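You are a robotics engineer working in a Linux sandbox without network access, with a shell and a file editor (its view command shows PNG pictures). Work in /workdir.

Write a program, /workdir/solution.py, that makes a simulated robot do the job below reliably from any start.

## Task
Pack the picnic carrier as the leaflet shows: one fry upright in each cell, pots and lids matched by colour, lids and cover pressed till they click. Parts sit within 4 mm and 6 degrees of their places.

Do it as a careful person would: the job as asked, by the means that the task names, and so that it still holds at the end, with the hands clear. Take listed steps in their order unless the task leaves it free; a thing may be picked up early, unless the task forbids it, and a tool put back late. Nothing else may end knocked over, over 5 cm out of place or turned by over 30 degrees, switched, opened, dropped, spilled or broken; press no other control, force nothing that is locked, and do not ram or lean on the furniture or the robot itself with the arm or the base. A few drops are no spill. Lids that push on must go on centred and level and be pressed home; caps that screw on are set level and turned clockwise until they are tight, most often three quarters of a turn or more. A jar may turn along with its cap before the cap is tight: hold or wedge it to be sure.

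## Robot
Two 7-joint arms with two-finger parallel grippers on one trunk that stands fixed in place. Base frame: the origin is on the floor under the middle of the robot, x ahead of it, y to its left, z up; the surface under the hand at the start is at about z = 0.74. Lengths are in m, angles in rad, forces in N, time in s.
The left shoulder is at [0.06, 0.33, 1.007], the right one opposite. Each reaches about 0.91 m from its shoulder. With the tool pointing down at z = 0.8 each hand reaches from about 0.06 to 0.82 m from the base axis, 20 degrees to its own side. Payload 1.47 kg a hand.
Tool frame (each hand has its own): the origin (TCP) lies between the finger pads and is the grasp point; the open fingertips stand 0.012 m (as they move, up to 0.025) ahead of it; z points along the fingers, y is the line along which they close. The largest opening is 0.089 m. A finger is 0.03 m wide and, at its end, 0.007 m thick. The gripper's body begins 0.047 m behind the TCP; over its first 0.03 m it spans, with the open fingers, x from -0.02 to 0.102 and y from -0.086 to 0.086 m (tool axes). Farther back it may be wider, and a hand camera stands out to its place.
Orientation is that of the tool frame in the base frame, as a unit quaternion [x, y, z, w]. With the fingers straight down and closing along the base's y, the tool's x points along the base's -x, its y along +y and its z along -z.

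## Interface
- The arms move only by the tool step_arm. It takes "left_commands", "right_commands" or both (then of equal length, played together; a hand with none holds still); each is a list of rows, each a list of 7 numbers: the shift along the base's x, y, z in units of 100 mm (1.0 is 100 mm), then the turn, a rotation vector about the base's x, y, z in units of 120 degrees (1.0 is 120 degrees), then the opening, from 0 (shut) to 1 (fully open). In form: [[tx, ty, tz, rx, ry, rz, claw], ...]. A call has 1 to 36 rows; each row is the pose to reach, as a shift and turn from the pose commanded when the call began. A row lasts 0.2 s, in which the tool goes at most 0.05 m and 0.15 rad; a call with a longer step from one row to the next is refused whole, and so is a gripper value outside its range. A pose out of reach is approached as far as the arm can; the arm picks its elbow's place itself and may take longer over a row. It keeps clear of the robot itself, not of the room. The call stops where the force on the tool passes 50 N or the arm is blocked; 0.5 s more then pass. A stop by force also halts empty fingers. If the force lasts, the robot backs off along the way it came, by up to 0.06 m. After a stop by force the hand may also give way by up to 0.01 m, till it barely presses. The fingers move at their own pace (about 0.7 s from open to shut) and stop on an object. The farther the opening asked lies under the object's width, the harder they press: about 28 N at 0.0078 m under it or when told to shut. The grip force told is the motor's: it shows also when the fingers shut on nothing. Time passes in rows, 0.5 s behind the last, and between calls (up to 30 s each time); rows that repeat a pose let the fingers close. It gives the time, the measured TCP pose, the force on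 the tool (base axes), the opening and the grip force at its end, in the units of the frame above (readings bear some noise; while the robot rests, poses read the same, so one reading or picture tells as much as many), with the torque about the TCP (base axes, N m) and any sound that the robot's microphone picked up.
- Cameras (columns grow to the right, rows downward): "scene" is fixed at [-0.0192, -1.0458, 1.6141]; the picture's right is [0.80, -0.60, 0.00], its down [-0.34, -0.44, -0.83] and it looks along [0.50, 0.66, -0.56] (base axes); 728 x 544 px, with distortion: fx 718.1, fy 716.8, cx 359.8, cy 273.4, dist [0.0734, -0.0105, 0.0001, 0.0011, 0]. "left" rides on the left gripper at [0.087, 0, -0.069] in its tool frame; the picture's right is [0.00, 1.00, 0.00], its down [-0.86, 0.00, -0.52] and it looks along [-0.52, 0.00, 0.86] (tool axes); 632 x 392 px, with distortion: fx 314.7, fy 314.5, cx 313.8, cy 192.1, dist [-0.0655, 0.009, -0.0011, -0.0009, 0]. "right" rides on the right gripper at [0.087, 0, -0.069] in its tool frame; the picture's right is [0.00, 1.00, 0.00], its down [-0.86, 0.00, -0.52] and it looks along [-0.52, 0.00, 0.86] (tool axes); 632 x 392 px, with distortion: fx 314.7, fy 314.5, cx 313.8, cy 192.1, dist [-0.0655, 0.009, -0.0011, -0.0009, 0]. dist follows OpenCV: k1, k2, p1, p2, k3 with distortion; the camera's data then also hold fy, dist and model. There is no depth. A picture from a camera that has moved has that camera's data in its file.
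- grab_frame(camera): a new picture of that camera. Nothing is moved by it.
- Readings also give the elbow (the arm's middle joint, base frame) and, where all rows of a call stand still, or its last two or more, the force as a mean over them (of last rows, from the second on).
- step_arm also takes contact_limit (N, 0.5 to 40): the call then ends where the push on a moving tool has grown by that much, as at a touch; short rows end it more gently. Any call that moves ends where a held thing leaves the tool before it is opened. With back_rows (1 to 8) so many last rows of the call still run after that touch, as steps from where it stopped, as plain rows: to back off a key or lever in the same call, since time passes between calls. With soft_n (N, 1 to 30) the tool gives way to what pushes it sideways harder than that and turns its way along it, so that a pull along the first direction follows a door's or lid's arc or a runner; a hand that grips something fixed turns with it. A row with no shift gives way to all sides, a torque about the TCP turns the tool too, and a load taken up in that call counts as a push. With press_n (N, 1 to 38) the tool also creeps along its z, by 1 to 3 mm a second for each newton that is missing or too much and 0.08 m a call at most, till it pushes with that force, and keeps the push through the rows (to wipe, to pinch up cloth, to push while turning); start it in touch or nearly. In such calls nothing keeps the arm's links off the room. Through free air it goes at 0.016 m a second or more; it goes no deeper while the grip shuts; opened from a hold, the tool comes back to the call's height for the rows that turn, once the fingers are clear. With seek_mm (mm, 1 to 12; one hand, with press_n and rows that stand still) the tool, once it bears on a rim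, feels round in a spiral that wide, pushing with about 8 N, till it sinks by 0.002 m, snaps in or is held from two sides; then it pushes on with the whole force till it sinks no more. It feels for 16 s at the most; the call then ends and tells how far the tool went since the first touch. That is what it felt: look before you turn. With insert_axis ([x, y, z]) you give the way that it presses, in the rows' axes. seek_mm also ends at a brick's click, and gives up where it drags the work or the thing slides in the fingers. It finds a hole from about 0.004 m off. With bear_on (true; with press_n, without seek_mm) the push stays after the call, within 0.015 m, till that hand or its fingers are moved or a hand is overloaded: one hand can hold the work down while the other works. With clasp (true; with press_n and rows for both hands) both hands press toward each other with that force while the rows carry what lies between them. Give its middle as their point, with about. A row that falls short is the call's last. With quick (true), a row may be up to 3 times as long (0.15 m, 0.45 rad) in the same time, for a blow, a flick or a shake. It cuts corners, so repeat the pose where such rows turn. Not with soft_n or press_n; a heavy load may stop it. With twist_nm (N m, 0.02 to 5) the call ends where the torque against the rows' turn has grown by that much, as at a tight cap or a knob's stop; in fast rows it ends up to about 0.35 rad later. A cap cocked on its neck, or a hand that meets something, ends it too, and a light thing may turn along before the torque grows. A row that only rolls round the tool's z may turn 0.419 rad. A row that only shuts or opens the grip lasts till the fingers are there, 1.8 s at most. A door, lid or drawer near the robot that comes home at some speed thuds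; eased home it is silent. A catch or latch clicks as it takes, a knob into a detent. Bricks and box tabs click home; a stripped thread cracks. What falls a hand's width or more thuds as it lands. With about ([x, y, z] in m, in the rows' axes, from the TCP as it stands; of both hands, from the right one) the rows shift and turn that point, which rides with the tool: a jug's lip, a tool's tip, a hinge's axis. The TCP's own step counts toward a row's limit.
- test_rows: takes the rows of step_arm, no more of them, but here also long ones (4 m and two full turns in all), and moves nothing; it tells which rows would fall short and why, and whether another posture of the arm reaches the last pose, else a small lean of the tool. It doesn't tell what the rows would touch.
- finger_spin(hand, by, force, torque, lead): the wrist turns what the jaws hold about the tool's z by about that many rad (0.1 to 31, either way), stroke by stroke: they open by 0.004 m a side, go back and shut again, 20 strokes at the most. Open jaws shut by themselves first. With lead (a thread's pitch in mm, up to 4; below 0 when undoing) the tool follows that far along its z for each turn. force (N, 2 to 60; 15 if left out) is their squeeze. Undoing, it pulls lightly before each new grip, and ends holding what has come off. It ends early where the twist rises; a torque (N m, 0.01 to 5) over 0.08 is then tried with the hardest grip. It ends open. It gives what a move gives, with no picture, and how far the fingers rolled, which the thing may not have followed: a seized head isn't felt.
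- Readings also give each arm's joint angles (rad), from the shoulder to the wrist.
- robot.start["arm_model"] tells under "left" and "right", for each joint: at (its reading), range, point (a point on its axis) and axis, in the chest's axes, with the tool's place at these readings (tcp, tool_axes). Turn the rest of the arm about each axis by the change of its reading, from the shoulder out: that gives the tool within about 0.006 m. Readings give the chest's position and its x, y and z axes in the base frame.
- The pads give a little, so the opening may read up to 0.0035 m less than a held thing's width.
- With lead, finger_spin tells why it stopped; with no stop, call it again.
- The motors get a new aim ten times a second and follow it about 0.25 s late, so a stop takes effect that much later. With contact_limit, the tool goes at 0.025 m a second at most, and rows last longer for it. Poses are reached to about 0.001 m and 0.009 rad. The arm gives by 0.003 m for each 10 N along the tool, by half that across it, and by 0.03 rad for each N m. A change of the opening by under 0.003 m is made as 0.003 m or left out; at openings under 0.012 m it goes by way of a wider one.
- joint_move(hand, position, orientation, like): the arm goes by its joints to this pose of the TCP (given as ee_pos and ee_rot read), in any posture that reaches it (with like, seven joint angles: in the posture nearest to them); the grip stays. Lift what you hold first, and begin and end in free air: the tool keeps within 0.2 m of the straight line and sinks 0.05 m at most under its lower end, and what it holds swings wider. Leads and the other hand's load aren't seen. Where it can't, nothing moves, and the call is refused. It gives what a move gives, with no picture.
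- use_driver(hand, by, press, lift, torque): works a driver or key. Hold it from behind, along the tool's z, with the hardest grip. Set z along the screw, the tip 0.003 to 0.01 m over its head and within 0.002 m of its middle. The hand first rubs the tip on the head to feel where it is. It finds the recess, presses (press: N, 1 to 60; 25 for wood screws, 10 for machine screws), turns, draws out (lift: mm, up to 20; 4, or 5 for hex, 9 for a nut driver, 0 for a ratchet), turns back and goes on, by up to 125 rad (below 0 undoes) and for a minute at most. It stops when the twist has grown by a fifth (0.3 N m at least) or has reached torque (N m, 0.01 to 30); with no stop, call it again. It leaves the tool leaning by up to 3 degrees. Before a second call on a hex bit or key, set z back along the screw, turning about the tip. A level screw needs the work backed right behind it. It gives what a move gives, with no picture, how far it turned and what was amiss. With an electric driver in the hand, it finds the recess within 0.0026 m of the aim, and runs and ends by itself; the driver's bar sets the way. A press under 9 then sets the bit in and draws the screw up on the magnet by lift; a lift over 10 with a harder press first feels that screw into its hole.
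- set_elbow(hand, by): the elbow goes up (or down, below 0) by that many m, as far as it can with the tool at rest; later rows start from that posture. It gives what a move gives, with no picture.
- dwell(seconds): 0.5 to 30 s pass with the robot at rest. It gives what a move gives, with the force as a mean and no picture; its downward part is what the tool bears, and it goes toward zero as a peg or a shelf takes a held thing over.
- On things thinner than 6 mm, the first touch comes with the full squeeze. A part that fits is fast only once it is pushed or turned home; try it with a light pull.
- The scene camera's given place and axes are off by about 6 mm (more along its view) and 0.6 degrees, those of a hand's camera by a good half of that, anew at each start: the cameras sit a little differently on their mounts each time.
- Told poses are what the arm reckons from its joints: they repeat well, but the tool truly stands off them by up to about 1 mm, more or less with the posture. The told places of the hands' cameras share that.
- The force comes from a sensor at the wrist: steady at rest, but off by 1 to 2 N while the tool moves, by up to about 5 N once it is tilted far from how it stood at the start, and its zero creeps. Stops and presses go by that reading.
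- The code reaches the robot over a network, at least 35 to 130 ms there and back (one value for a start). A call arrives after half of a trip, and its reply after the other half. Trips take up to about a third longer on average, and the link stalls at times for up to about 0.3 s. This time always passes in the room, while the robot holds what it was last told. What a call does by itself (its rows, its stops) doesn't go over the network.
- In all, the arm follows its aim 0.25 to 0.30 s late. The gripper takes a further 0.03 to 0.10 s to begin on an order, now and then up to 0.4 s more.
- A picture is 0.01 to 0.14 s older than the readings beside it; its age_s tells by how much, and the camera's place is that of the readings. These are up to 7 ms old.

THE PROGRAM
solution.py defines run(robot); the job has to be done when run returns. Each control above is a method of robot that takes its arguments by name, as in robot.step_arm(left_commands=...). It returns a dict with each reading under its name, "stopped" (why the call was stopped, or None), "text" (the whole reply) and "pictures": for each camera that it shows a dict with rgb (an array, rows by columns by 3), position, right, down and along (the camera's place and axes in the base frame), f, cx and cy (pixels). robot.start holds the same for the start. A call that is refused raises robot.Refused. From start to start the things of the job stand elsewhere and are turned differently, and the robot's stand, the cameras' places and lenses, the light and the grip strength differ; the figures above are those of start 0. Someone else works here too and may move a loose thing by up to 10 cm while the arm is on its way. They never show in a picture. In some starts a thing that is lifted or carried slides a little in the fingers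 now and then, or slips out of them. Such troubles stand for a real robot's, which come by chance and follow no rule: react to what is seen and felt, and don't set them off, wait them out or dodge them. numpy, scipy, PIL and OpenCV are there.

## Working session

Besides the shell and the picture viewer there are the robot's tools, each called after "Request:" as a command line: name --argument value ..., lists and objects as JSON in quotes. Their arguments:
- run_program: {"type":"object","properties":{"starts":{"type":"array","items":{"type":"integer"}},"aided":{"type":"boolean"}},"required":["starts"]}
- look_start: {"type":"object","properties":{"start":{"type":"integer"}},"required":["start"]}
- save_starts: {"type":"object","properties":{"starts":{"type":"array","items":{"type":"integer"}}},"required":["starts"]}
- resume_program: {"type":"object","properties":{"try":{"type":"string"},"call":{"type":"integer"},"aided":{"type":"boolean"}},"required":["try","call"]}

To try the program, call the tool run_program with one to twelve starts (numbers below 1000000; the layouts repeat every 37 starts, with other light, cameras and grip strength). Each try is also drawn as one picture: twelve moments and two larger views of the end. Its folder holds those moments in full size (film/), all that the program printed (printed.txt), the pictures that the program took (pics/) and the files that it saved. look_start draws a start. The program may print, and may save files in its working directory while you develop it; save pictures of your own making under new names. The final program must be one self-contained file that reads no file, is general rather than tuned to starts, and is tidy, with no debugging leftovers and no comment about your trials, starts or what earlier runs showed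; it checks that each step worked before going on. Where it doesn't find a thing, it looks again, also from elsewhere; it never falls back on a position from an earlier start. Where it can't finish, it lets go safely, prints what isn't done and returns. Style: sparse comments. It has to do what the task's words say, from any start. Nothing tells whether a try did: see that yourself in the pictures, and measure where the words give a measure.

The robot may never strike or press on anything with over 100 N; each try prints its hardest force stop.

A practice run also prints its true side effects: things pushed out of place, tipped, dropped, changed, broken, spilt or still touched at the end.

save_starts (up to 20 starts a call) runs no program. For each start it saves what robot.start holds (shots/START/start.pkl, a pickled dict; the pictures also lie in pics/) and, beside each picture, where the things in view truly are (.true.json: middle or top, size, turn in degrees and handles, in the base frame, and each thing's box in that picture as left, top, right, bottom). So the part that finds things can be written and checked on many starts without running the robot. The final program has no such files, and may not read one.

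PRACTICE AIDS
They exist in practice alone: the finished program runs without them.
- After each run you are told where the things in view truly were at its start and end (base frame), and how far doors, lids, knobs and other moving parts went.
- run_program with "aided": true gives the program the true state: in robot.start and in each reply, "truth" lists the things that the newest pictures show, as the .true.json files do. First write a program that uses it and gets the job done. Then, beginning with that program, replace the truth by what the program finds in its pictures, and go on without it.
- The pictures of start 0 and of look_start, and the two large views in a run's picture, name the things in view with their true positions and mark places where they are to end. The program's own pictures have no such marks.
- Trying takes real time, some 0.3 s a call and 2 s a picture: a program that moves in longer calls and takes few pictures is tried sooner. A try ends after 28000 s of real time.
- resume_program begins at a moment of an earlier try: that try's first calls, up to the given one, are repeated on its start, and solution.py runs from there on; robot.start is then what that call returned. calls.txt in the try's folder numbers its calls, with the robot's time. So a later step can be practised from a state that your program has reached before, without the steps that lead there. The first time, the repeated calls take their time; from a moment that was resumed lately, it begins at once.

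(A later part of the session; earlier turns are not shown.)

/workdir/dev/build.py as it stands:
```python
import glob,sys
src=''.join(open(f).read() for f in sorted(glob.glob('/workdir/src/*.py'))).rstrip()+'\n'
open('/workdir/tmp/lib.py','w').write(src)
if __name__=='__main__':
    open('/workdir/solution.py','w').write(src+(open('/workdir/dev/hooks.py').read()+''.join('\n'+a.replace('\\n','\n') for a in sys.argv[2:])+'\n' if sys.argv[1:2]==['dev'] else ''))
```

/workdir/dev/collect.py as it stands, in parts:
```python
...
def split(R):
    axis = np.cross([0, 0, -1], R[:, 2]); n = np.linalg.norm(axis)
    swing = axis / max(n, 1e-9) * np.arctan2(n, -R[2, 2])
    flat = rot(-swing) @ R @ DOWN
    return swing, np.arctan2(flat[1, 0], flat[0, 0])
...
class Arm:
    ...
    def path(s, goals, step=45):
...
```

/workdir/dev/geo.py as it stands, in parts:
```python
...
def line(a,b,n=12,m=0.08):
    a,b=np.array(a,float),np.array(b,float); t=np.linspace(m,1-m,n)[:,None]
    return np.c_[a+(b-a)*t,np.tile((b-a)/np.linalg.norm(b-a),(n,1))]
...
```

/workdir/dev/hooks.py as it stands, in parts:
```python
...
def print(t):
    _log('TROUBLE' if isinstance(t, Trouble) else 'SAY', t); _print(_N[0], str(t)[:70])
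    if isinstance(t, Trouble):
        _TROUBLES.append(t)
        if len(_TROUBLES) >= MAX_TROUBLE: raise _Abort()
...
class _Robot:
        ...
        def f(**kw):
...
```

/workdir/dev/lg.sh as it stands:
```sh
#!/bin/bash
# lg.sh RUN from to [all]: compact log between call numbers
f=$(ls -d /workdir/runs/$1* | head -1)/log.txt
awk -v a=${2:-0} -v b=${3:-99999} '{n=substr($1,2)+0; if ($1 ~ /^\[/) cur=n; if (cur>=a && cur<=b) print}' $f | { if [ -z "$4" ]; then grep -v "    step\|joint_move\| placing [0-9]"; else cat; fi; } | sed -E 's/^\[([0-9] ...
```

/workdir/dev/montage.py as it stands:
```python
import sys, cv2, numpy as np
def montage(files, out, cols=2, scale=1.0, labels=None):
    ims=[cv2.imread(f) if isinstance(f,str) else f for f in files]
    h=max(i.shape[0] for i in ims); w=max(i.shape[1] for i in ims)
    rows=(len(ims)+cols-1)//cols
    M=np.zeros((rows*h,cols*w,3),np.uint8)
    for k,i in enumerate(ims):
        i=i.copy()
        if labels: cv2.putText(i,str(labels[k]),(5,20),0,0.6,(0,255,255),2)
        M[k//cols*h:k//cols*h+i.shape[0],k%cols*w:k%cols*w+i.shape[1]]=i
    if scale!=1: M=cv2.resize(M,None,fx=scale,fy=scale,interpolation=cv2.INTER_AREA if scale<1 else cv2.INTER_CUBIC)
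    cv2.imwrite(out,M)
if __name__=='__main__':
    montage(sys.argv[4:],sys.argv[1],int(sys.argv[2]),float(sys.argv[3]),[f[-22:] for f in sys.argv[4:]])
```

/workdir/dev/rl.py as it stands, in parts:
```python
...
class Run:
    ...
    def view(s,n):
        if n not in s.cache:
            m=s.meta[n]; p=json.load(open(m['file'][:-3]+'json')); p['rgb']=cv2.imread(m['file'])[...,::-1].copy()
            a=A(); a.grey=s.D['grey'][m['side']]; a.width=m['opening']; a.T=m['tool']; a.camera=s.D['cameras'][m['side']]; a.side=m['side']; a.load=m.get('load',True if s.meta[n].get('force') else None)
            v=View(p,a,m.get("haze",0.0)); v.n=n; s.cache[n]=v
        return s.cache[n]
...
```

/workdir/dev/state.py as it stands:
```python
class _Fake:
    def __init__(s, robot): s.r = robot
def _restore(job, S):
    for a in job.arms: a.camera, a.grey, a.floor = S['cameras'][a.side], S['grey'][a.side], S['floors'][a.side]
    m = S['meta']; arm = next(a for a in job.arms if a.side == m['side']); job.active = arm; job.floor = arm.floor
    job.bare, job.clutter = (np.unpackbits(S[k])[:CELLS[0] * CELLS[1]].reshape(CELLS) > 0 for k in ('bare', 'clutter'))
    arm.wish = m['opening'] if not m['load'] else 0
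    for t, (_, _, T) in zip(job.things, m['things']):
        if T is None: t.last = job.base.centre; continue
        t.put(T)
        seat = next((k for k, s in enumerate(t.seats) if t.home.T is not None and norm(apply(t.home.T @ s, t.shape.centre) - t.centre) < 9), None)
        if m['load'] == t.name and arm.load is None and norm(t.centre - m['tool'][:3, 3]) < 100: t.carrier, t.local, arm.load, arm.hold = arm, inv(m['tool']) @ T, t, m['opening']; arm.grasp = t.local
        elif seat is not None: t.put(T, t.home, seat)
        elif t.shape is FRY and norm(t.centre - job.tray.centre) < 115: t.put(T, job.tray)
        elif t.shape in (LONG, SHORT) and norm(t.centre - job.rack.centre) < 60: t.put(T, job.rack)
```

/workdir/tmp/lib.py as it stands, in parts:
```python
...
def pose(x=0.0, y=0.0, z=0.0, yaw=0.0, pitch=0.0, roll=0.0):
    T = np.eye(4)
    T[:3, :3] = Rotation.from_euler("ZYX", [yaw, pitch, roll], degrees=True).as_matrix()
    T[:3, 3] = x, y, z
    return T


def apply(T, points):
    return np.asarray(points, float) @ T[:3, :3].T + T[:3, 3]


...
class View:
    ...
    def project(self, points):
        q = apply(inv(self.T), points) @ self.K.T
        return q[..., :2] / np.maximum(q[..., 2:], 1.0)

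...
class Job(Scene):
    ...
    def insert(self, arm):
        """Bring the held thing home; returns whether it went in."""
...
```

Request:
run_program --starts '[0,5,8,13,7,36,22,12]' --aided true

```text
start 0: the program ran to its end; ended at 1015 s after 488 calls; force stops 0; side effects: none; picture: runs/017_start0/film.png
truly, at the start (base frame, m): carrier base middle [0.651, 0.017, 0.754], turned 90.0 degrees; mayonnaise pot middle [0.499, -0.277, 0.761], turned -90.0 degrees; horseradish pot middle [0.567, -0.292, 0.761], turned -140.0 degrees; mustard pot middle [0.537, -0.12, 0.761], turned -112.0 degrees; ice pack middle [0.475, 0.304, 0.771], turned 134.0 degrees; parmesan shaker middle [0.659, -0.137, 0.773], turned 143.0 degrees; fry holder middle [0.492, 0.139, 0.765], turned 144.0 degrees; long divider middle [0.728, 0.172, 0.771], turned -104.0 degrees; short divider middle [0.69, 0.182, 0.771], turned -104.0 degrees; short divider middle [0.651, 0.191, 0.771], turned -104.0 degrees; zucchini fry middle [0.6, 0.409, 0.762], turned -72.0 degrees; zucchini fry middle [0.611, 0.369, 0.762], turned -79.0 degrees; zucchini fry middle [0.623, 0.32, 0.762], turned -73.0 degrees; zucchini fry middle [0.704, 0.44, 0.762], turned -77.0 degrees; zucchini fry middle [0.716, 0.391, 0.762], turned -71.0 degrees; zucchini fry middle [0.727, 0.349, 0.762], turned -75.0 degrees
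truly, at the end (base frame, m): carrier base middle [0.611, 0.022, 0.754], turned 89.0 degrees; fry holder middle [0.639, -0.008, 0.771], turned 89.0 degrees; long divider middle [0.639, -0.007, 0.775], turned -91.0 degrees; short divider middle [0.639, 0.009, 0.775], turned -1.0 degrees; short divider middle [0.639, -0.024, 0.775], turned -1.0 degrees; zucchini fry middle [0.657, -0.01, 0.788], turned -91.0 degrees; zucchini fry middle [0.656, 0.022, 0.788], turned -1.0 degrees; zucchini fry middle [0.655, -0.044, 0.788], turned 179.0 degrees; zucchini fry middle [0.623, -0.01, 0.788], turned 89.0 degrees; zucchini fry middle [0.683, 0.374, 0.76], turned 160.0 degrees; zucchini fry middle [0.728, 0.347, 0.762], turned -76.0 degrees; carrier cover middle [0.75, -0.369, 0.793], turned 118.0 degrees; slotted block middle [0.691, 0.182, 0.749], turned -104.0 degrees; fry dish middle [0.663, 0.38, 0.747], turned -75.0 degrees; leaflet middle [0.88, 0.045, 0.873], turned -91.0 degrees; drive gear middle [0.568, 0.553, 0.778], turned -90.0 degrees
solution.py:156: RuntimeWarning: divide by zero encountered in divide
  t = (self.bounds[:None if clear else self.opaque] - (start[near] @ PLANES.T)[:, None]) / rate
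336 the short divider left the fingers
474 the fry left the fingers
484 no grip on the fry
485 no grip on the fry
486 no grip on the fry
487 no grip on the fry
488 no grip on the fry

start 5: the program ran to its end; ended at 1328 s after 633 calls; force stops 0; side effects: none; picture: runs/017_start5/film.png
truly, at the start (base frame, m): carrier base middle [0.523, 0.013, 0.754], turned 19.0 degrees; mayonnaise pot middle [0.646, -0.154, 0.761], turned -72.0 degrees; horseradish pot middle [0.557, -0.277, 0.761], turned -35.0 degrees; mustard pot middle [0.58, -0.172, 0.761], turned -94.0 degrees; ice pack middle [0.459, 0.31, 0.771], turned 1.0 degrees; parmesan shaker middle [0.671, 0.012, 0.773], turned -22.0 degrees; fry holder middle [0.456, 0.178, 0.765], turned -94.0 degrees; long divider middle [0.648, 0.201, 0.771], turned -92.0 degrees; short divider middle [0.608, 0.202, 0.771], turned -92.0 degrees; short divider middle [0.568, 0.204, 0.771], turned -92.0 degrees; zucchini fry middle [0.643, 0.41, 0.762], turned -94.0 degrees; zucchini fry middle [0.638, 0.369, 0.762], turned -101.0 degrees; zucchini fry middle [0.632, 0.319, 0.762], turned -95.0 degrees; zucchini fry middle [0.751, 0.399, 0.762], turned -99.0 degrees; zucchini fry middle [0.744, 0.349, 0.762], turned -93.0 degrees; zucchini fry middle [0.739, 0.306, 0.762], turned -97.0 degrees
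truly, at the end (base frame, m): carrier base middle [0.529, 0.018, 0.754], turned 18.0 degrees; horseradish pot middle [0.517, 0.053, 0.767], turned -17.0 degrees; mustard pot middle [0.57, 0.071, 0.767], turned -75.0 degrees; ice pack middle [0.582, 0.031, 0.777], turned 18.0 degrees; parmesan shaker middle [0.594, -0.004, 0.779], turned -19.0 degrees; fry holder middle [0.511, -0.017, 0.771], turned -162.0 degrees; long divider middle [0.51, -0.017, 0.775], turned 18.0 degrees; short divider middle [0.495, -0.022, 0.775], turned 108.0 degrees; short divider middle [0.527, -0.012, 0.775], turned -71.0 degrees; zucchini fry middle [0.483, -0.045, 0.788], turned 109.0 degrees; zucchini fry middle [0.516, -0.032, 0.788], turned 19.0 degrees; zucchini fry middle [0.507, -0.002, 0.788], turned -162.0 degrees; zucchini fry middle [0.476, -0.011, 0.788], turned 109.0 degrees; zucchini fry middle [0.532, 0.008, 0.788], turned -74.0 degrees; zucchini fry middle [0.547, -0.023, 0.788], turned -76.0 degrees; white pot lid middle [0.465, 0.036, 0.786], turned -124.0 degrees
solution.py:156: RuntimeWarning: divide by zero encountered in divide
  t = (self.bounds[:None if clear else self.opaque] - (start[near] @ PLANES.T)[:, None]) / rate
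514 something is in the way of the fry
526 something is in the way of the fry
582 no grip on the fry
584 no grip on the fry
586 no grip on the fry
633 the carrier is packed

start 8: the program ran to its end; ended at 677 s after 384 calls; force stops 0; side effects: pc fry1 is still touched; picture: runs/017_start8/film.png
truly, at the start (base frame, m): carrier base middle [0.605, 0.095, 0.754], turned 12.0 degrees; mayonnaise pot middle [0.656, -0.077, 0.761], turned -120.0 degrees; horseradish pot middle [0.499, -0.123, 0.761], turned -136.0 degrees; mustard pot middle [0.584, -0.075, 0.761], turned 90.0 degrees; ice pack middle [0.439, 0.444, 0.771], turned 168.0 degrees; parmesan shaker middle [0.717, -0.148, 0.773], turned -142.0 degrees; fry holder middle [0.471, 0.293, 0.765], turned 12.0 degrees; long divider middle [0.668, 0.283, 0.771], turned -108.0 degrees; short divider middle [0.63, 0.295, 0.771], turned -108.0 degrees; short divider middle [0.591, 0.307, 0.771], turned -108.0 degrees; zucchini fry middle [0.596, 0.51, 0.762], turned -79.0 degrees; zucchini fry middle [0.602, 0.469, 0.762], turned -86.0 degrees; zucchini fry middle [0.609, 0.42, 0.762], turned -80.0 degrees; zucchini fry middle [0.702, 0.529, 0.762], turned -84.0 degrees; zucchini fry middle [0.709, 0.48, 0.762], turned -78.0 degrees; zucchini fry middle [0.716, 0.437, 0.762], turned -82.0 degrees
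truly, at the end (base frame, m): carrier base middle [0.611, 0.094, 0.754], turned 11.0 degrees; mayonnaise pot middle [0.549, 0.12, 0.767], turned -108.0 degrees; horseradish pot middle [0.604, 0.131, 0.767], turned -94.0 degrees; mustard pot middle [0.657, 0.142, 0.767], turned 116.0 degrees; ice pack middle [0.664, 0.102, 0.777], turned 12.0 degrees; parmesan shaker middle [0.672, 0.066, 0.779], turned -130.0 degrees; fry holder middle [0.586, 0.061, 0.771], turned 11.0 degrees; long divider middle [0.587, 0.061, 0.775], turned -168.0 degrees; short divider middle [0.57, 0.058, 0.775], turned 101.0 degrees; zucchini fry middle [0.582, 0.078, 0.788], turned -169.0 degrees; zucchini fry middle [0.572, 0.164, 0.866], turned 147.0 degrees; zucchini fry middle [0.609, 0.42, 0.762], turned -80.0 degrees; zucchini fry middle [0.702, 0.529, 0.762], turned -84.0 degrees; zucchini fry middle [0.709, 0.48, 0.762], turned -78.0 degrees; zucchini fry middle [0.716, 0.437, 0.762], turned -82.0 degrees; white pot lid middle [0.549, 0.12, 0.786], turned 134.0 degrees
solution.py:156: RuntimeWarning: divide by zero encountered in divide
  t = (self.bounds[:None if clear else self.opaque] - (start[near] @ PLANES.T)[:, None]) / rate
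378 the left arm did not get there. 
379 the left arm did not get there. 
380 the left arm did not get there. 
381 the left arm did not get there. 
382 the left arm did not get there. 
383 the left arm did not get there. 
384 the left arm did not get there.

start 13: the program ran to its end; ended at 1219 s after 628 calls; force stops 0; side effects: none; picture: runs/017_start13/film.png
truly, at the start (base frame, m): carrier base middle [0.612, 0.077, 0.754], turned -16.0 degrees; mayonnaise pot middle [0.618, -0.196, 0.761], turned -89.0 degrees; horseradish pot middle [0.505, -0.308, 0.761], turned -104.0 degrees; mustard pot middle [0.722, -0.097, 0.761], turned 115.0 degrees; ice pack middle [0.504, 0.351, 0.771], turned 65.0 degrees; parmesan shaker middle [0.765, 0.084, 0.773], turned 116.0 degrees; fry holder middle [0.529, 0.246, 0.765], turned 35.0 degrees; long divider middle [0.729, 0.273, 0.771], turned -84.0 degrees; short divider middle [0.69, 0.269, 0.771], turned -84.0 degrees; short divider middle [0.65, 0.265, 0.771], turned -84.0 degrees; zucchini fry middle [0.657, 0.483, 0.762], turned -93.0 degrees; zucchini fry middle [0.652, 0.442, 0.762], turned -100.0 degrees; zucchini fry middle [0.647, 0.393, 0.762], turned -94.0 degrees; zucchini fry middle [0.764, 0.475, 0.762], turned -98.0 degrees; zucchini fry middle [0.759, 0.426, 0.762], turned -92.0 degrees; zucchini fry middle [0.755, 0.383, 0.762], turned -96.0 degrees
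truly, at the end (base frame, m): carrier base middle [0.627, 0.19, 0.754], turned -28.0 degrees; mayonnaise pot middle [0.596, 0.249, 0.767], turned -73.0 degrees; horseradish pot middle [0.645, 0.223, 0.767], turned -103.0 degrees; mustard pot middle [0.694, 0.197, 0.767], turned 147.0 degrees; ice pack middle [0.673, 0.163, 0.777], turned -28.0 degrees; parmesan shaker middle [0.656, 0.129, 0.779], turned 106.0 degrees; fry holder middle [0.588, 0.181, 0.771], turned -28.0 degrees; long divider middle [0.588, 0.181, 0.775], turned 152.0 degrees; short divider middle [0.573, 0.189, 0.775], turned -118.0 degrees; short divider middle [0.602, 0.173, 0.775], turned -118.0 degrees; zucchini fry middle [0.55, 0.182, 0.788], turned 152.0 degrees; zucchini fry middle [0.596, 0.194, 0.788], turned -29.0 degrees; zucchini fry middle [0.58, 0.165, 0.788], turned 152.0 degrees; zucchini fry middle [0.626, 0.18, 0.788], turned -28.0 degrees; zucchini fry middle [0.566, 0.212, 0.788], turned -33.0 degrees; zucchini fry middle [0.608, 0.156, 0.789], turned -24.0 degrees
solution.py:156: RuntimeWarning: divide by zero encountered in divide
  t = (self.bounds[:None if clear else self.opaque] - (start[near] @ PLANES.T)[:, None]) / rate
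628 the carrier is packed

start 7: the program ran to its end; ended at 1388 s after 748 calls; force stops 0; side effects: none; picture: runs/017_start7/film.png
truly, at the start (base frame, m): carrier base middle [0.698, -0.093, 0.754], turned -85.0 degrees; mayonnaise pot middle [0.761, -0.34, 0.761], turned -102.0 degrees; horseradish pot middle [0.645, -0.376, 0.761], turned -102.0 degrees; mustard pot middle [0.665, -0.239, 0.761], turned -139.0 degrees; ice pack middle [0.627, 0.048, 0.771], turned -2.0 degrees; parmesan shaker middle [0.573, -0.174, 0.773], turned -28.0 degrees; fry holder middle [0.545, -0.052, 0.765], turned -102.0 degrees; long divider middle [0.825, 0.096, 0.771], turned -100.0 degrees; short divider middle [0.786, 0.103, 0.771], turned -100.0 degrees; short divider middle [0.746, 0.11, 0.771], turned -100.0 degrees; zucchini fry middle [0.605, 0.298, 0.762], turned -82.0 degrees; zucchini fry middle [0.609, 0.257, 0.762], turned -89.0 degrees; zucchini fry middle [0.613, 0.207, 0.762], turned -83.0 degrees; zucchini fry middle [0.712, 0.311, 0.762], turned -87.0 degrees; zucchini fry middle [0.717, 0.261, 0.762], turned -81.0 degrees; zucchini fry middle [0.72, 0.218, 0.762], turned -85.0 degrees
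truly, at the end (base frame, m): carrier base middle [0.654, -0.058, 0.754], turned -84.0 degrees; mayonnaise pot middle [0.686, 0.0, 0.767], turned -126.0 degrees; horseradish pot middle [0.692, -0.054, 0.767], turned -80.0 degrees; mustard pot middle [0.698, -0.109, 0.767], turned -133.0 degrees; ice pack middle [0.657, -0.112, 0.777], turned -83.0 degrees; parmesan shaker middle [0.621, -0.115, 0.779], turned -22.0 degrees; fry holder middle [0.623, -0.03, 0.771], turned -84.0 degrees; long divider middle [0.623, -0.031, 0.775], turned -84.0 degrees; short divider middle [0.625, -0.047, 0.775], turned -174.0 degrees; short divider middle [0.622, -0.014, 0.775], turned -174.0 degrees; zucchini fry middle [0.64, -0.027, 0.788], turned -84.0 degrees; zucchini fry middle [0.639, 0.004, 0.788], turned 6.0 degrees; zucchini fry middle [0.611, -0.067, 0.788], turned -174.0 degrees; zucchini fry middle [0.604, 0.0, 0.788], turned 6.0 degrees; zucchini fry middle [0.609, -0.036, 0.788], turned -3.0 degrees; zucchini fry middle [0.643, -0.061, 0.788], turned -174.0 degrees
142 the grip on the white lid missed
302 the grip on the long divider missed
317 the grip on the long divider missed
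331 the grip on the long divider missed
345 the grip on the long divider missed
solution.py:156: RuntimeWarning: divide by zero encountered in divide
  t = (self.bounds[:None if clear else self.opaque] - (start[near] @ PLANES.T)[:, None]) / rate
684 no grip on the fry
748 the carrier is packed

start 36: the program ran to its end; ended at 1298 s after 700 calls; force stops 0; side effects: none; picture: runs/017_start36/film.png
truly, at the start (base frame, m): carrier base middle [0.654, 0.01, 0.754], turned -82.0 degrees; mayonnaise pot middle [0.653, -0.234, 0.761], turned -66.0 degrees; horseradish pot middle [0.657, -0.367, 0.761], turned -172.0 degrees; mustard pot middle [0.701, -0.144, 0.761], turned 19.0 degrees; ice pack middle [0.553, 0.321, 0.771], turned -88.0 degrees; parmesan shaker middle [0.609, -0.167, 0.773], turned -28.0 degrees; fry holder middle [0.622, 0.208, 0.765], turned 146.0 degrees; long divider middle [0.813, 0.176, 0.771], turned -101.0 degrees; short divider middle [0.774, 0.183, 0.771], turned -101.0 degrees; short divider middle [0.734, 0.191, 0.771], turned -101.0 degrees; zucchini fry middle [0.677, 0.437, 0.762], turned -96.0 degrees; zucchini fry middle [0.671, 0.396, 0.762], turned -103.0 degrees; zucchini fry middle [0.663, 0.346, 0.762], turned -97.0 degrees; zucchini fry middle [0.784, 0.423, 0.762], turned -101.0 degrees; zucchini fry middle [0.776, 0.373, 0.762], turned -95.0 degrees; zucchini fry middle [0.769, 0.331, 0.762], turned -99.0 degrees
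truly, at the end (base frame, m): carrier base middle [0.659, 0.013, 0.754], turned -82.0 degrees; mayonnaise pot middle [0.688, 0.073, 0.767], turned -43.0 degrees; horseradish pot middle [0.695, 0.018, 0.767], turned -135.0 degrees; mustard pot middle [0.703, -0.037, 0.767], turned 27.0 degrees; ice pack middle [0.663, -0.041, 0.777], turned -82.0 degrees; parmesan shaker middle [0.626, -0.045, 0.779], turned -19.0 degrees; fry holder middle [0.628, 0.038, 0.771], turned 97.0 degrees; long divider middle [0.628, 0.038, 0.775], turned -83.0 degrees; short divider middle [0.626, 0.055, 0.775], turned 7.0 degrees; short divider middle [0.631, 0.022, 0.775], turned -173.0 degrees; zucchini fry middle [0.642, 0.072, 0.788], turned -171.0 degrees; zucchini fry middle [0.611, 0.036, 0.788], turned 8.0 degrees; zucchini fry middle [0.644, 0.037, 0.788], turned 0.0 degrees; zucchini fry middle [0.606, 0.069, 0.788], turned 7.0 degrees; zucchini fry middle [0.649, 0.006, 0.788], turned 93.0 degrees; zucchini fry middle [0.617, 0.003, 0.788], turned -83.0 degrees
solution.py:156: RuntimeWarning: divide by zero encountered in divide
  t = (self.bounds[:None if clear else self.opaque] - (start[near] @ PLANES.T)[:, None]) / rate
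659 something is in the way of the fry
668 no grip on the fry
700 the carrier is packed

start 22: the program ran to its end; ended at 1288 s after 654 calls; force stops 0; side effects: none; picture: runs/017_start22/film.png
truly, at the start (base frame, m): carrier base middle [0.57, 0.005, 0.754], turned 2.0 degrees; mayonnaise pot middle [0.626, -0.243, 0.761], turned 55.0 degrees; horseradish pot middle [0.594, -0.396, 0.761], turned 106.0 degrees; mustard pot middle [0.656, -0.124, 0.761], turned -79.0 degrees; ice pack middle [0.466, 0.373, 0.771], turned 118.0 degrees; parmesan shaker middle [0.789, -0.086, 0.773], turned 172.0 degrees; fry holder middle [0.551, 0.224, 0.765], turned -99.0 degrees; long divider middle [0.711, 0.217, 0.771], turned -85.0 degrees; short divider middle [0.671, 0.214, 0.771], turned -85.0 degrees; short divider middle [0.631, 0.21, 0.771], turned -85.0 degrees; zucchini fry middle [0.611, 0.479, 0.762], turned -109.0 degrees; zucchini fry middle [0.596, 0.44, 0.762], turned -116.0 degrees; zucchini fry middle [0.577, 0.394, 0.762], turned -110.0 degrees; zucchini fry middle [0.713, 0.442, 0.762], turned -114.0 degrees; zucchini fry middle [0.694, 0.395, 0.762], turned -108.0 degrees; zucchini fry middle [0.678, 0.355, 0.762], turned -112.0 degrees
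truly, at the end (base frame, m): carrier base middle [0.577, 0.01, 0.754], turned 2.0 degrees; mayonnaise pot middle [0.521, 0.045, 0.767], turned 91.0 degrees; mustard pot middle [0.63, 0.048, 0.767], turned -168.0 degrees; ice pack middle [0.631, 0.008, 0.777], turned 1.0 degrees; parmesan shaker middle [0.633, -0.028, 0.779], turned -171.0 degrees; fry holder middle [0.549, -0.019, 0.771], turned 2.0 degrees; long divider middle [0.55, -0.02, 0.775], turned -178.0 degrees; short divider middle [0.566, -0.019, 0.775], turned -88.0 degrees; short divider middle [0.533, -0.02, 0.775], turned -89.0 degrees; zucchini fry middle [0.519, -0.036, 0.788], turned -88.0 degrees; zucchini fry middle [0.517, -0.003, 0.788], turned -88.0 degrees; zucchini fry middle [0.549, -0.002, 0.788], turned -178.0 degrees; zucchini fry middle [0.581, -0.001, 0.788], turned 2.0 degrees; zucchini fry middle [0.549, -0.038, 0.788], turned -91.0 degrees; zucchini fry middle [0.585, -0.036, 0.788], turned -7.0 degrees; white pot lid middle [0.521, 0.045, 0.786], turned 8.0 degrees
solution.py:156: RuntimeWarning: divide by zero encountered in divide
  t = (self.bounds[:None if clear else self.opaque] - (start[near] @ PLANES.T)[:, None]) / rate
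511 no grip on the fry
565 the fry left the fingers
654 the carrier is packed

start 12: the program ran to its end; ended at 1349 s after 681 calls; force stops 0; side effects: none; picture: runs/017_start12/film.png
truly, at the start (base frame, m): carrier base middle [0.688, -0.094, 0.754], turned 167.0 degrees; mayonnaise pot middle [0.594, -0.365, 0.761], turned 52.0 degrees; horseradish pot middle [0.606, -0.447, 0.761], turned -79.0 degrees; mustard pot middle [0.638, -0.231, 0.761], turned -41.0 degrees; ice pack middle [0.581, 0.161, 0.771], turned 61.0 degrees; parmesan shaker middle [0.781, -0.231, 0.773], turned -122.0 degrees; fry holder middle [0.506, 0.003, 0.765], turned 130.0 degrees; long divider middle [0.748, 0.06, 0.771], turned -104.0 degrees; short divider middle [0.709, 0.07, 0.771], turned -104.0 degrees; short divider middle [0.67, 0.08, 0.771], turned -104.0 degrees; zucchini fry middle [0.704, 0.276, 0.762], turned -79.0 degrees; zucchini fry middle [0.71, 0.235, 0.762], turned -86.0 degrees; zucchini fry middle [0.717, 0.185, 0.762], turned -80.0 degrees; zucchini fry middle [0.81, 0.294, 0.762], turned -84.0 degrees; zucchini fry middle [0.817, 0.245, 0.762], turned -78.0 degrees; zucchini fry middle [0.823, 0.202, 0.762], turned -82.0 degrees
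truly, at the end (base frame, m): carrier base middle [0.578, -0.06, 0.754], turned 167.0 degrees; mayonnaise pot middle [0.624, -0.109, 0.767], turned 68.0 degrees; horseradish pot middle [0.57, -0.096, 0.767], turned -108.0 degrees; mustard pot middle [0.516, -0.083, 0.767], turned -39.0 degrees; ice pack middle [0.528, -0.045, 0.777], turned 166.0 degrees; parmesan shaker middle [0.536, -0.008, 0.779], turned -106.0 degrees; fry holder middle [0.613, -0.04, 0.771], turned -13.0 degrees; long divider middle [0.613, -0.041, 0.775], turned 167.0 degrees; short divider middle [0.629, -0.044, 0.775], turned -103.0 degrees; short divider middle [0.597, -0.037, 0.775], turned -103.0 degrees; zucchini fry middle [0.616, -0.024, 0.788], turned -13.0 degrees; zucchini fry middle [0.608, -0.056, 0.788], turned -16.0 degrees; zucchini fry middle [0.647, -0.032, 0.788], turned -13.0 degrees; zucchini fry middle [0.584, -0.018, 0.788], turned -13.0 degrees; zucchini fry middle [0.581, -0.05, 0.788], turned 70.0 degrees; zucchini fry middle [0.641, -0.065, 0.788], turned -103.0 degrees
solution.py:156: RuntimeWarning: divide by zero encountered in divide
  t = (self.bounds[:None if clear else self.opaque] - (start[near] @ PLANES.T)[:, None]) / rate
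497 something is in the way of the fry
524 no grip on the fry
586 something is in the way of the fry
670 something is in the way of the fry
677 no grip on the fry
679 no grip on the fry
681 no grip on the fry
```

```bash
cd /workdir; cat > dev/fl.sh <<'E'
#!/bin/bash
# fl.sh RUN: short story of the fries
W=200 /workdir/dev/lg.sh $1 ${2:-0} ${3:-9999} all | awk '/PACK fry/{f=1} /PACK cover/{f=0} f' | grep -E "inspect|TROUBLE|took w|insert| plan |placing [0-9]" | awk '/ plan /{p=$0;next} /placing/{l=$0;next} /took/{sub(/.*pick/,"",p); sub(/ place.*/,"",p); printf "%s w%s %s", $1,$4,p; next} /insert/{split(l,a," "); printf " -> lean %s seat %s drop %s %s;", a[5],a[11],a[13],$3; next} {sub(/inspect fry/,""); sub(/local/,""); sub(/ 4.0 /," "); sub(/ tilt 0.0\)/,")"); print " " $0}' | sed -E 's/ bear -?[0-9]+ slack -?[0-9]+//; s/TRUE off//; s/ +/ /g'
E
chmod +x dev/fl.sh; dev/fl.sh 017_start12; dev/fl.sh 017_start5
```

```text
355 w17.9 [1.6 lean 30 open 34] -> lean -60 seat 0 drop 6 True; 369 1.00 (0.3 -16.4 yaw -176.9) [-0.8 -0.1 0] yaw 0 tilt 0
377 w19.9 [2.3 lean 45 open 34] -> lean -45 seat 1 drop 18 True; 393 1.00 (0.1 19.8 yaw -177.7) [-1.2 -3.9 0] yaw -1 tilt 0
401 w19.9 [0.0 lean -0 open 34] -> lean -1 seat 1 drop 0 True; 415 1.00 (0.9 16.1 yaw -179.9) [-1.2 0.1 0] yaw -3 tilt 0
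423 w19.5 [2.3 lean 45 open 34] -> lean -45 seat 2 drop 12 True; 439 1.00 (-31.8 -16.2 yaw -177.0) [-1.9 -0.5 0] yaw 0 tilt 0
447 w19.5 [4.0 lean 60 open 34] -> lean -30 seat 4 drop 18 True; 462 1.00 (32.7 -15.1 yaw -177.0) [-0.7 -1.7 0] yaw 0 tilt 0
470 w19.9 [3.9 lean 45 open 28] -> lean -45 seat 3 drop 18 True; 487 1.00 (-34.0 19.5 yaw -178.1) [-0.3 -4.3 0] yaw -1 tilt 0
 497 TROUBLE something is in the way of the fry
 501 1.00 (-34.2 19.7 yaw -174.5) [-0.2 -4.2 0] yaw -1 tilt 0
510 w19.9 [2.2 lean -15 open 28] -> lean -15 seat 5 drop 18 True; 524 1.00 (29.7 17.1 yaw -92.7) [3.9 -1.6 0] yaw -7 tilt 0
 524 TROUBLE no grip on the fry
 526 1.00 (29.7 17.1 yaw -93.6) [3.9 -1.7 0] yaw -7 tilt 0
537 w19.9 [3.9 lean 45 open 28] -> lean -45 seat 3 drop 18 True; 553 1.00 (-33.1 20.0 yaw -176.1) [-1.3 -4.4 0] yaw 0 tilt 0
561 w18.3 [3.9 lean 15 open 28] -> lean 15 seat 3 drop 6 True; 575 1.00 (-33.8 17.9 yaw 94.3) [-0.3 -2.4 0] yaw 0 tilt 0
 586 TROUBLE something is in the way of the fry
 591 1.00 (-33.9 17.9 yaw 94.6) [-0.2 -1.2 0] yaw 0 tilt 0
599 w18.3 [3.9 lean 45 open 28] -> lean 45 seat 3 drop 6 True; 613 1.00 (-34.2 16.0 yaw 94.3) [0.8 -0.2 0] yaw -1 tilt 0
 616 1.00 (-31.8 -16.3 yaw -176.4) [-1.9 -0.3 0] yaw 0 tilt 0
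 619 1.00 (-34.2 16.0 yaw 94.7) [0.8 -0.3 0] yaw -1 tilt 0
627 w18.3 [3.9 lean 45 open 28] -> lean 45 seat 3 drop 6 True; 641 1.00 (-34.3 16.6 yaw 94.1) [0.8 -0.2 0] yaw -1 tilt 0
649 w18.3 [3.9 lean 45 open 28] -> lean 45 seat 3 drop 6 True; 663 1.00 (-33.4 17.1 yaw 95.2) [-0.2 -1.2 0] yaw 0 tilt 0
 670 TROUBLE something is in the way of the fry
 674 1.00 (-33.5 17.1 yaw 95.2) [-0.2 -1.2 0] yaw 0 tilt 0
 677 1.00 (29.5 17.2 yaw -93.9) [3.9 -1.6 0] yaw -7 tilt 0
 677 TROUBLE no grip on the fry
 679 1.00 (29.6 17.1 yaw -93.3) [3.9 -1.6 0] yaw -7 tilt 0
 679 TROUBLE no grip on the fry
 681 1.00 (29.6 17.1 yaw -93.7) [3.9 -1.6 0] yaw -7 tilt 0
 681 TROUBLE no grip on the fry
345 w19.5 [4.0 lean 60 open 34] -> lean -30 seat 0 drop 0 True; 356 1.00 (-1.0 -14.8 yaw 2.5) [1.2 -0.7 0] yaw 1 tilt 0
368 w17.5 [0.6 lean 0 open 34]385 w20.1 [4.0 lean 60 bear 31 slack 30 open 34] -> lean -30 seat 1 drop 0 True; 400 1.00 (-0.8 15.8 yaw -1.3) [0.8 0.7 0] yaw 1 tilt 180
409 w20.1 [4.0 lean 60 open 34] -> lean -30 seat 5 drop 0 True; 424 1.00 (34.6 17.3 yaw -88.4) [-0.9 -0.9 0] yaw 0 tilt 0
435 w17.5 [0.6 lean 0 open 34]450 w20.1 [5.0 lean 60 bear 47 slack 168 open 28] -> lean -30 seat 3 drop 0 True; 463 1.00 (-31.9 15.7 yaw 93.9) [-1.5 0.3 0] yaw 1 tilt 0
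471 w20.1 [0.0 lean -0 open 34] -> lean -0 seat 3 drop 0 True; 485 1.00 (-33.1 16.8 yaw 90.9) [-0.5 0.2 0] yaw -4 tilt 0
493 w18.8 [2.3 lean 45 open 34] -> lean -45 seat 4 drop 18 True; 507 1.00 (33.1 -17.8 yaw 95.3) [-0.5 1.8 0] yaw 3 tilt 0
 514 TROUBLE something is in the way of the fry
 518 1.00 (33.0 -17.9 yaw 94.6) [-0.5 0.8 0] yaw 3 tilt 0
 526 TROUBLE something is in the way of the fry
 530 1.00 (33.0 -17.9 yaw 94.0) [-0.5 0.7 0] yaw 3 tilt 0
540 w20.1 [2.9 lean -15 open 34] -> lean -15 seat 2 drop 18 True; 554 1.00 (-28.7 -16.9 yaw 91.6) [-4.1 -1.1 0] yaw -2 tilt 0
564 w19.1 [4.0 lean 60 open 34] -> lean -30 seat 4 drop 12 True; 579 1.00 (31.5 -16.6 yaw -86.9) [1.5 0.7 0] yaw 1 tilt 0
 582 1.00 (-28.9 -16.8 yaw 92.2) [-4.1 -1.1 0] yaw -2 tilt 0
 582 TROUBLE no grip on the fry
 584 1.00 (-28.9 -16.8 yaw 91.8) [-4.1 -1.1 0] yaw -2 tilt 0
 584 TROUBLE no grip on the fry
 586 1.00 (-28.8 -16.8 yaw 91.6) [-4.1 -1.1 0] yaw -2 tilt 0
 586 TROUBLE no grip on the fry
 588 1.00 (-28.8 -16.8 yaw 90.3) [-4.1 -1.1 0] yaw -2 tilt 0
 591 1.00 (34.7 17.5 yaw -88.4) [-0.9 -1.9 0] yaw 1 tilt 0
 594 1.00 (-0.8 16.0 yaw -0.2) [0.8 0.7 0] yaw 1 tilt 180
 597 1.00 (-33.1 16.7 yaw 90.7) [-0.5 -0.8 0] yaw -4 tilt 0
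 600 1.00 (-1.0 -14.8 yaw 1.2) [2.2 -0.7 0] yaw 1 tilt 0
 603 1.00 (31.4 -16.4 yaw -88.0) [1.5 0.8 0] yaw 1 tilt 0
```

```bash
cd /workdir && W=220 dev/lg.sh 017_start8 370 380 all | tail -14; W=170 dev/lg.sh 017_start0 468 485 all | grep -v "refit\|placing\|descend" | tail -12;  W=150 dev/lg.sh 017_start7 280 362 | grep -v "descend" | grep -v "BASE\|HOLDER" | head -48
```

```text
372 plan left cost 10.1 w 19 pick[2.3 lean 45 bear -11 slack 341 open 34] place[4.5 lean -45 bear -137 slack 268 open 28 seat 5 drop 0]
374 step l 7 [559.5 465.1 813.5] F [0.5, 0.1, 0.2] w 0.0348 q [2.3 -0.4 -2.6 2.6 -0.1 -0.6 -0.3] 
375 step l 11 [559.2 465.7 784.8] F [0.5, 0.1, 0.6] w 0.0348 q [2.3 -0.6 -2.6 2.6 -0.1 -0.6 -0.3] 
375 descend short 0.0
376 step l 2 [559.2 465.7 784.7] F [0.5, 0.1, 0.4] w 0.0196 q [2.3 -0.6 -2.6 2.6 -0.1 -0.6 -0.3] 
376 took w 19.6 q [2.3 -0.6 -2.6 2.6 -0.1 -0.6 -0.3]
377 step l 5 [559.2 465.7 800.7] F [0.3, 0.1, -0.4] w 0.0196 q [2.2 -0.5 -2.6 2.6 -0.1 -0.6 -0.3] 
377 placing 4.5 lean -45 bear -137 slack 268 seat 5 drop 0
378 step l 22 [543.5 172 897.4] F [-0.1, 0.2, -0.1] w 0.0196 q [3.1 -0.4 -2.3 2.3 1.5 -0.8 -3.1] left hand out of reach, approached as far as the arm can: row 20 (row 20: joint 1, 7 at its end (1 is at the shoulder); sho
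378 TROUBLE the left arm did not get there. 
379 step l 5 [542.9 173.2 898.4] F [0.5, 0.0, -0.1] w 0.0196 q [3.1 -0.4 -2.3 2.3 1.5 -0.8 -3.1] left hand out of reach, approached as far as the arm can: row 1 (row 1: joint 1, 7 at its end (1 is at the shoulder); short
379 TROUBLE the left arm did not get there. 
380 step l 5 [542.7 173.3 900.2] F [0.3, 0.2, 0.0] w 0.0196 q [3.1 -0.4 -2.3 2.3 1.5 -0.8 -3.1] left hand out of reach, approached as far as the arm can: row 1 (row 1: joint 1, 7 at its end (1 is at the shoulder); short 
380 TROUBLE the left arm did not get there. 
475 RECOVER fry
476 step l 19 [690.8 369.4 925.5] F [0.7, 1.0, -0.9] w 0.0 q [0.6 0.8 -1 1.3 0.7 1.4 1.3] 
479 step l 20 [741.9 316.1 930.2] F [0.5, 0.8, -0.8] w 0.0 q [0.4 0.8 -0.7 1.1 0.5 1.3 -0.2] 
482 step l 20 [691.8 260.4 925.1] F [0.6, 1.0, -1.0] w 0.0 q [0.4 0.6 -0.4 1.3 0.3 1.2 -1.8] 
484 search FRY 3 2 q 0.13 (581.3 497.3 740.2 yaw -1.2 tilt 0.0)
484 search FRY 3 2 q 0.00 None
484 search FRY 3 2 q 0.45 (658.8 351.7 766.9 yaw 135.9 tilt 76.5)
484 search FRY 3 2 q 0.32 (648.4 213.7 802.0 yaw 75.5 tilt 88.4)
484 RECOVERED (658.8 351.7 766.9 yaw 135.9 tilt 76.5)
484 TROUBLE no grip on the fry
485 step l 5 [692.2 260.4 949.8] F [0.4, 1.1, -1.5] w 0.0 q [0.4 0.6 -0.4 1.2 0.3 1.3 -1.8] 
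485 TROUBLE no grip on the fry
281 took w 5.6 q [0 0.8 0.6 1.4 -0.5 1 -1]
287 inspect holder 1.00 local (-30.9 -28.1 6.0 yaw 0.3 tilt 0.0) TRUE off [-1.5 0.1 0] yaw 0 tilt 0
287 DRAWN base (653.1 -58.5 740.8 yaw -83.9 tilt 0.0)
287 PACK long divider (826.2 96.1 746.0 yaw -99.9 tilt 0.0)
287 plan left cost 24.1 w 3 pick[21.7 lean -20 bear -83 slack 9 open 18] place[0.1 lean 0 bear -51 slack 57 open 13 seat 0 drop 0]
297 refit RACK q 0.73 d [-0.2 -0.3 0.1] 
297 refit LONG q 0.64 d [-0.7 0.1 0] r [-0.1 -0.5 -0.1] err [0.3 -0.1 -0.4]
297 plan left cost 22.6 w 3 pick[21.0 lean -21 bear -83 slack 11 open 18] place[0.1 lean 0 bear -51 slack 57 open 13 seat 0 drop 0]
302 TROUBLE the grip on the long divider missed
303 plan left cost 23.1 w 3 pick[21.5 lean 21 bear 97 slack 11 open 18] place[0.1 lean 0 bear -51 slack 53 open 13 seat 0 drop 0]
312 refit RACK q 0.74 d [4.4 -1.1 0] 
312 refit LONG q 0.63 d [-2.2 0.6 -0.1] r [-0.4 -2.4 0.1] err [-0.5 -0.6 -0.5]
312 plan left cost 18.5 w 3 pick[16.3 lean -19 bear 97 slack 6 open 18] place[0.4 lean 0 bear -51 slack 51 open 13 seat 0 drop 0]
317 TROUBLE the grip on the long divider missed
318 plan left cost 22.5 w 3 pick[20.3 lean -19 bear 97 slack 6 open 18] place[0.4 lean 0 bear -51 slack 51 open 13 seat 0 drop 0]
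326 refit RACK q 0.73 d [-0.6 0.4 0] 
326 refit LONG q 0.64 d [-0.1 0 0] r [-0.1 -0.3 -0.1] err [-0.3 -0.2 -0.6]
326 plan left cost 22.0 w 3 pick[20.0 lean -19 bear 97 slack 7 open 18] place[0.4 lean 0 bear -50 slack 49 open 13 seat 0 drop 0]
331 TROUBLE the grip on the long divider missed
332 plan left cost 22.3 w 3 pick[17.4 lean -35 bear 90 slack 5 open 18] place[1.7 lean -30 bear 128 slack 135 open 13 seat 0 drop 0]
340 refit RACK q 0.73 d [0 0.5 0] r [0 0 -0.5] 
340 refit LONG q 0.57 d [2.4 -0.6 0.2] r [0.5 2.5 0] err [0 0.3 -0.4]
340 plan left cost 27.7 w 3 pick[23.1 lean -36 bear 90 slack 6 open 18] place[1.8 lean -30 bear 128 slack 131 open 13 seat 0 drop 0]
345 TROUBLE the grip on the long divider missed
346 plan left cost 27.8 w 3 pick[23.5 lean 36 bear -90 slack 6 open 18] place[1.4 lean 30 bear -52 slack 131 open 13 seat 0 drop 0]
347 test: left hand would fall short: row 7, 8, 9, 10, 11 (row 7: joint 7 at its end (1 is at the shoulder); short by 0.001 m and 1.012 rad; another p
348 test: left hand would fall short: row 7, 8, 9 (row 7: joint 7 at its end (1 is at the shoulder); short by 0.001 m and 1.012 rad; another posture o
348 plan left cost 27.8 w 3 pick[25.9 lean 21 bear -84 slack 9 open 18] place[0.4 lean 0 bear -51 slack 57 open 13 seat 0 drop 0]
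349 test: left hand would fall short: row 8, 9, 10, 11, 12 (row 8: the arm is stretched; short by 0.005 m and 4.817 rad; another posture of the arm re
350 test: left hand would fall short: row 8, 9, 10 (row 8: the arm is stretched; short by 0.005 m and 4.712 rad; another posture of the arm reaches th
350 plan right cost 30.7 w 3 pick[24.4 lean 49 bear 61 slack 5 open 18] place[2.4 lean 45 bear 71 slack 132 open 13 seat 0 drop 0]
361 refit RACK q 0.80 d [1.8 3.1 0] r [0 0 -5.6] 
361 refit LONG q 0.61 d [-2.4 -0.1 -0.1] r [-0.7 -2.5 -0.5] err [-0.4 -1.5 0.7]
361 plan right cost 17.4 w 3 pick[10.6 lean 46 bear 51 slack 6 open 18] place[2.9 lean 45 bear 72 slack 133 open 13 seat 0 drop 0]
```

```bash
cd /workdir && cat > tmp/t5.py <<'E'
import sys,re; sys.path.insert(0,'/workdir/dev')
from rl import *
acc={0:[],180:[]}
for s in (0,5,13,7,36,22,12):
    R=Run('017_start%d'%s); seen=set()
    for l in open(R.folder+'/log.txt'):
        m=re.match(r'\[(\d+) .*inspect fry 1.00 local \((\S+) (\S+) ',l)
        if not m: continue
        n=int(m[1]); h=[f for f in R.fits if f['n']==n and f['shape']=='HOLDER'][-1]; c=apply(h['U'],(float(m[2]),float(m[3]),42))
        tr=min((t for t in R.meta[n]['truth'] if 'zucch' in t['name']),key=lambda t:norm(np.array(t['centre'])*1000-c))
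        if norm(np.array(tr['centre'])*1000-c)>5 or h['err'] is None or tr['tilt'] not in acc: continue
        p=np.array(tr['centre'])*1000+h['err']; v=R.view(n)
        g=np.stack(np.meshgrid(np.arange(-15,15,.125),np.arange(15,-15,-.125),36),-1)[:,:,0]
        acc[tr['tilt']].append(cv2.remap(v.rgb,v.project(apply(pose(*p[:2],c[2],tr['yaw']),g)).astype(np.float32),None,cv2.INTER_CUBIC)); R.cache.clear()
ims=[]
for k,a in acc.items():
    print(k,len(a)); 
    for im in (np.median(a,0),a[0],a[-1]):
        im=cv2.resize(np.uint8(im),(480,480))[...,::-1].copy()
        for i in range(0,481,80): cv2.line(im,(i,0),(i,480),(255,0,0)); cv2.line(im,(0,i),(480,i),(255,0,0))
        ims.append(im)
cv2.imwrite('tmp/o.png',np.vstack([np.hstack(ims[:3]),np.hstack(ims[3:])]))
E
python tmp/t5.py
```

```text
0 104
180 13
```

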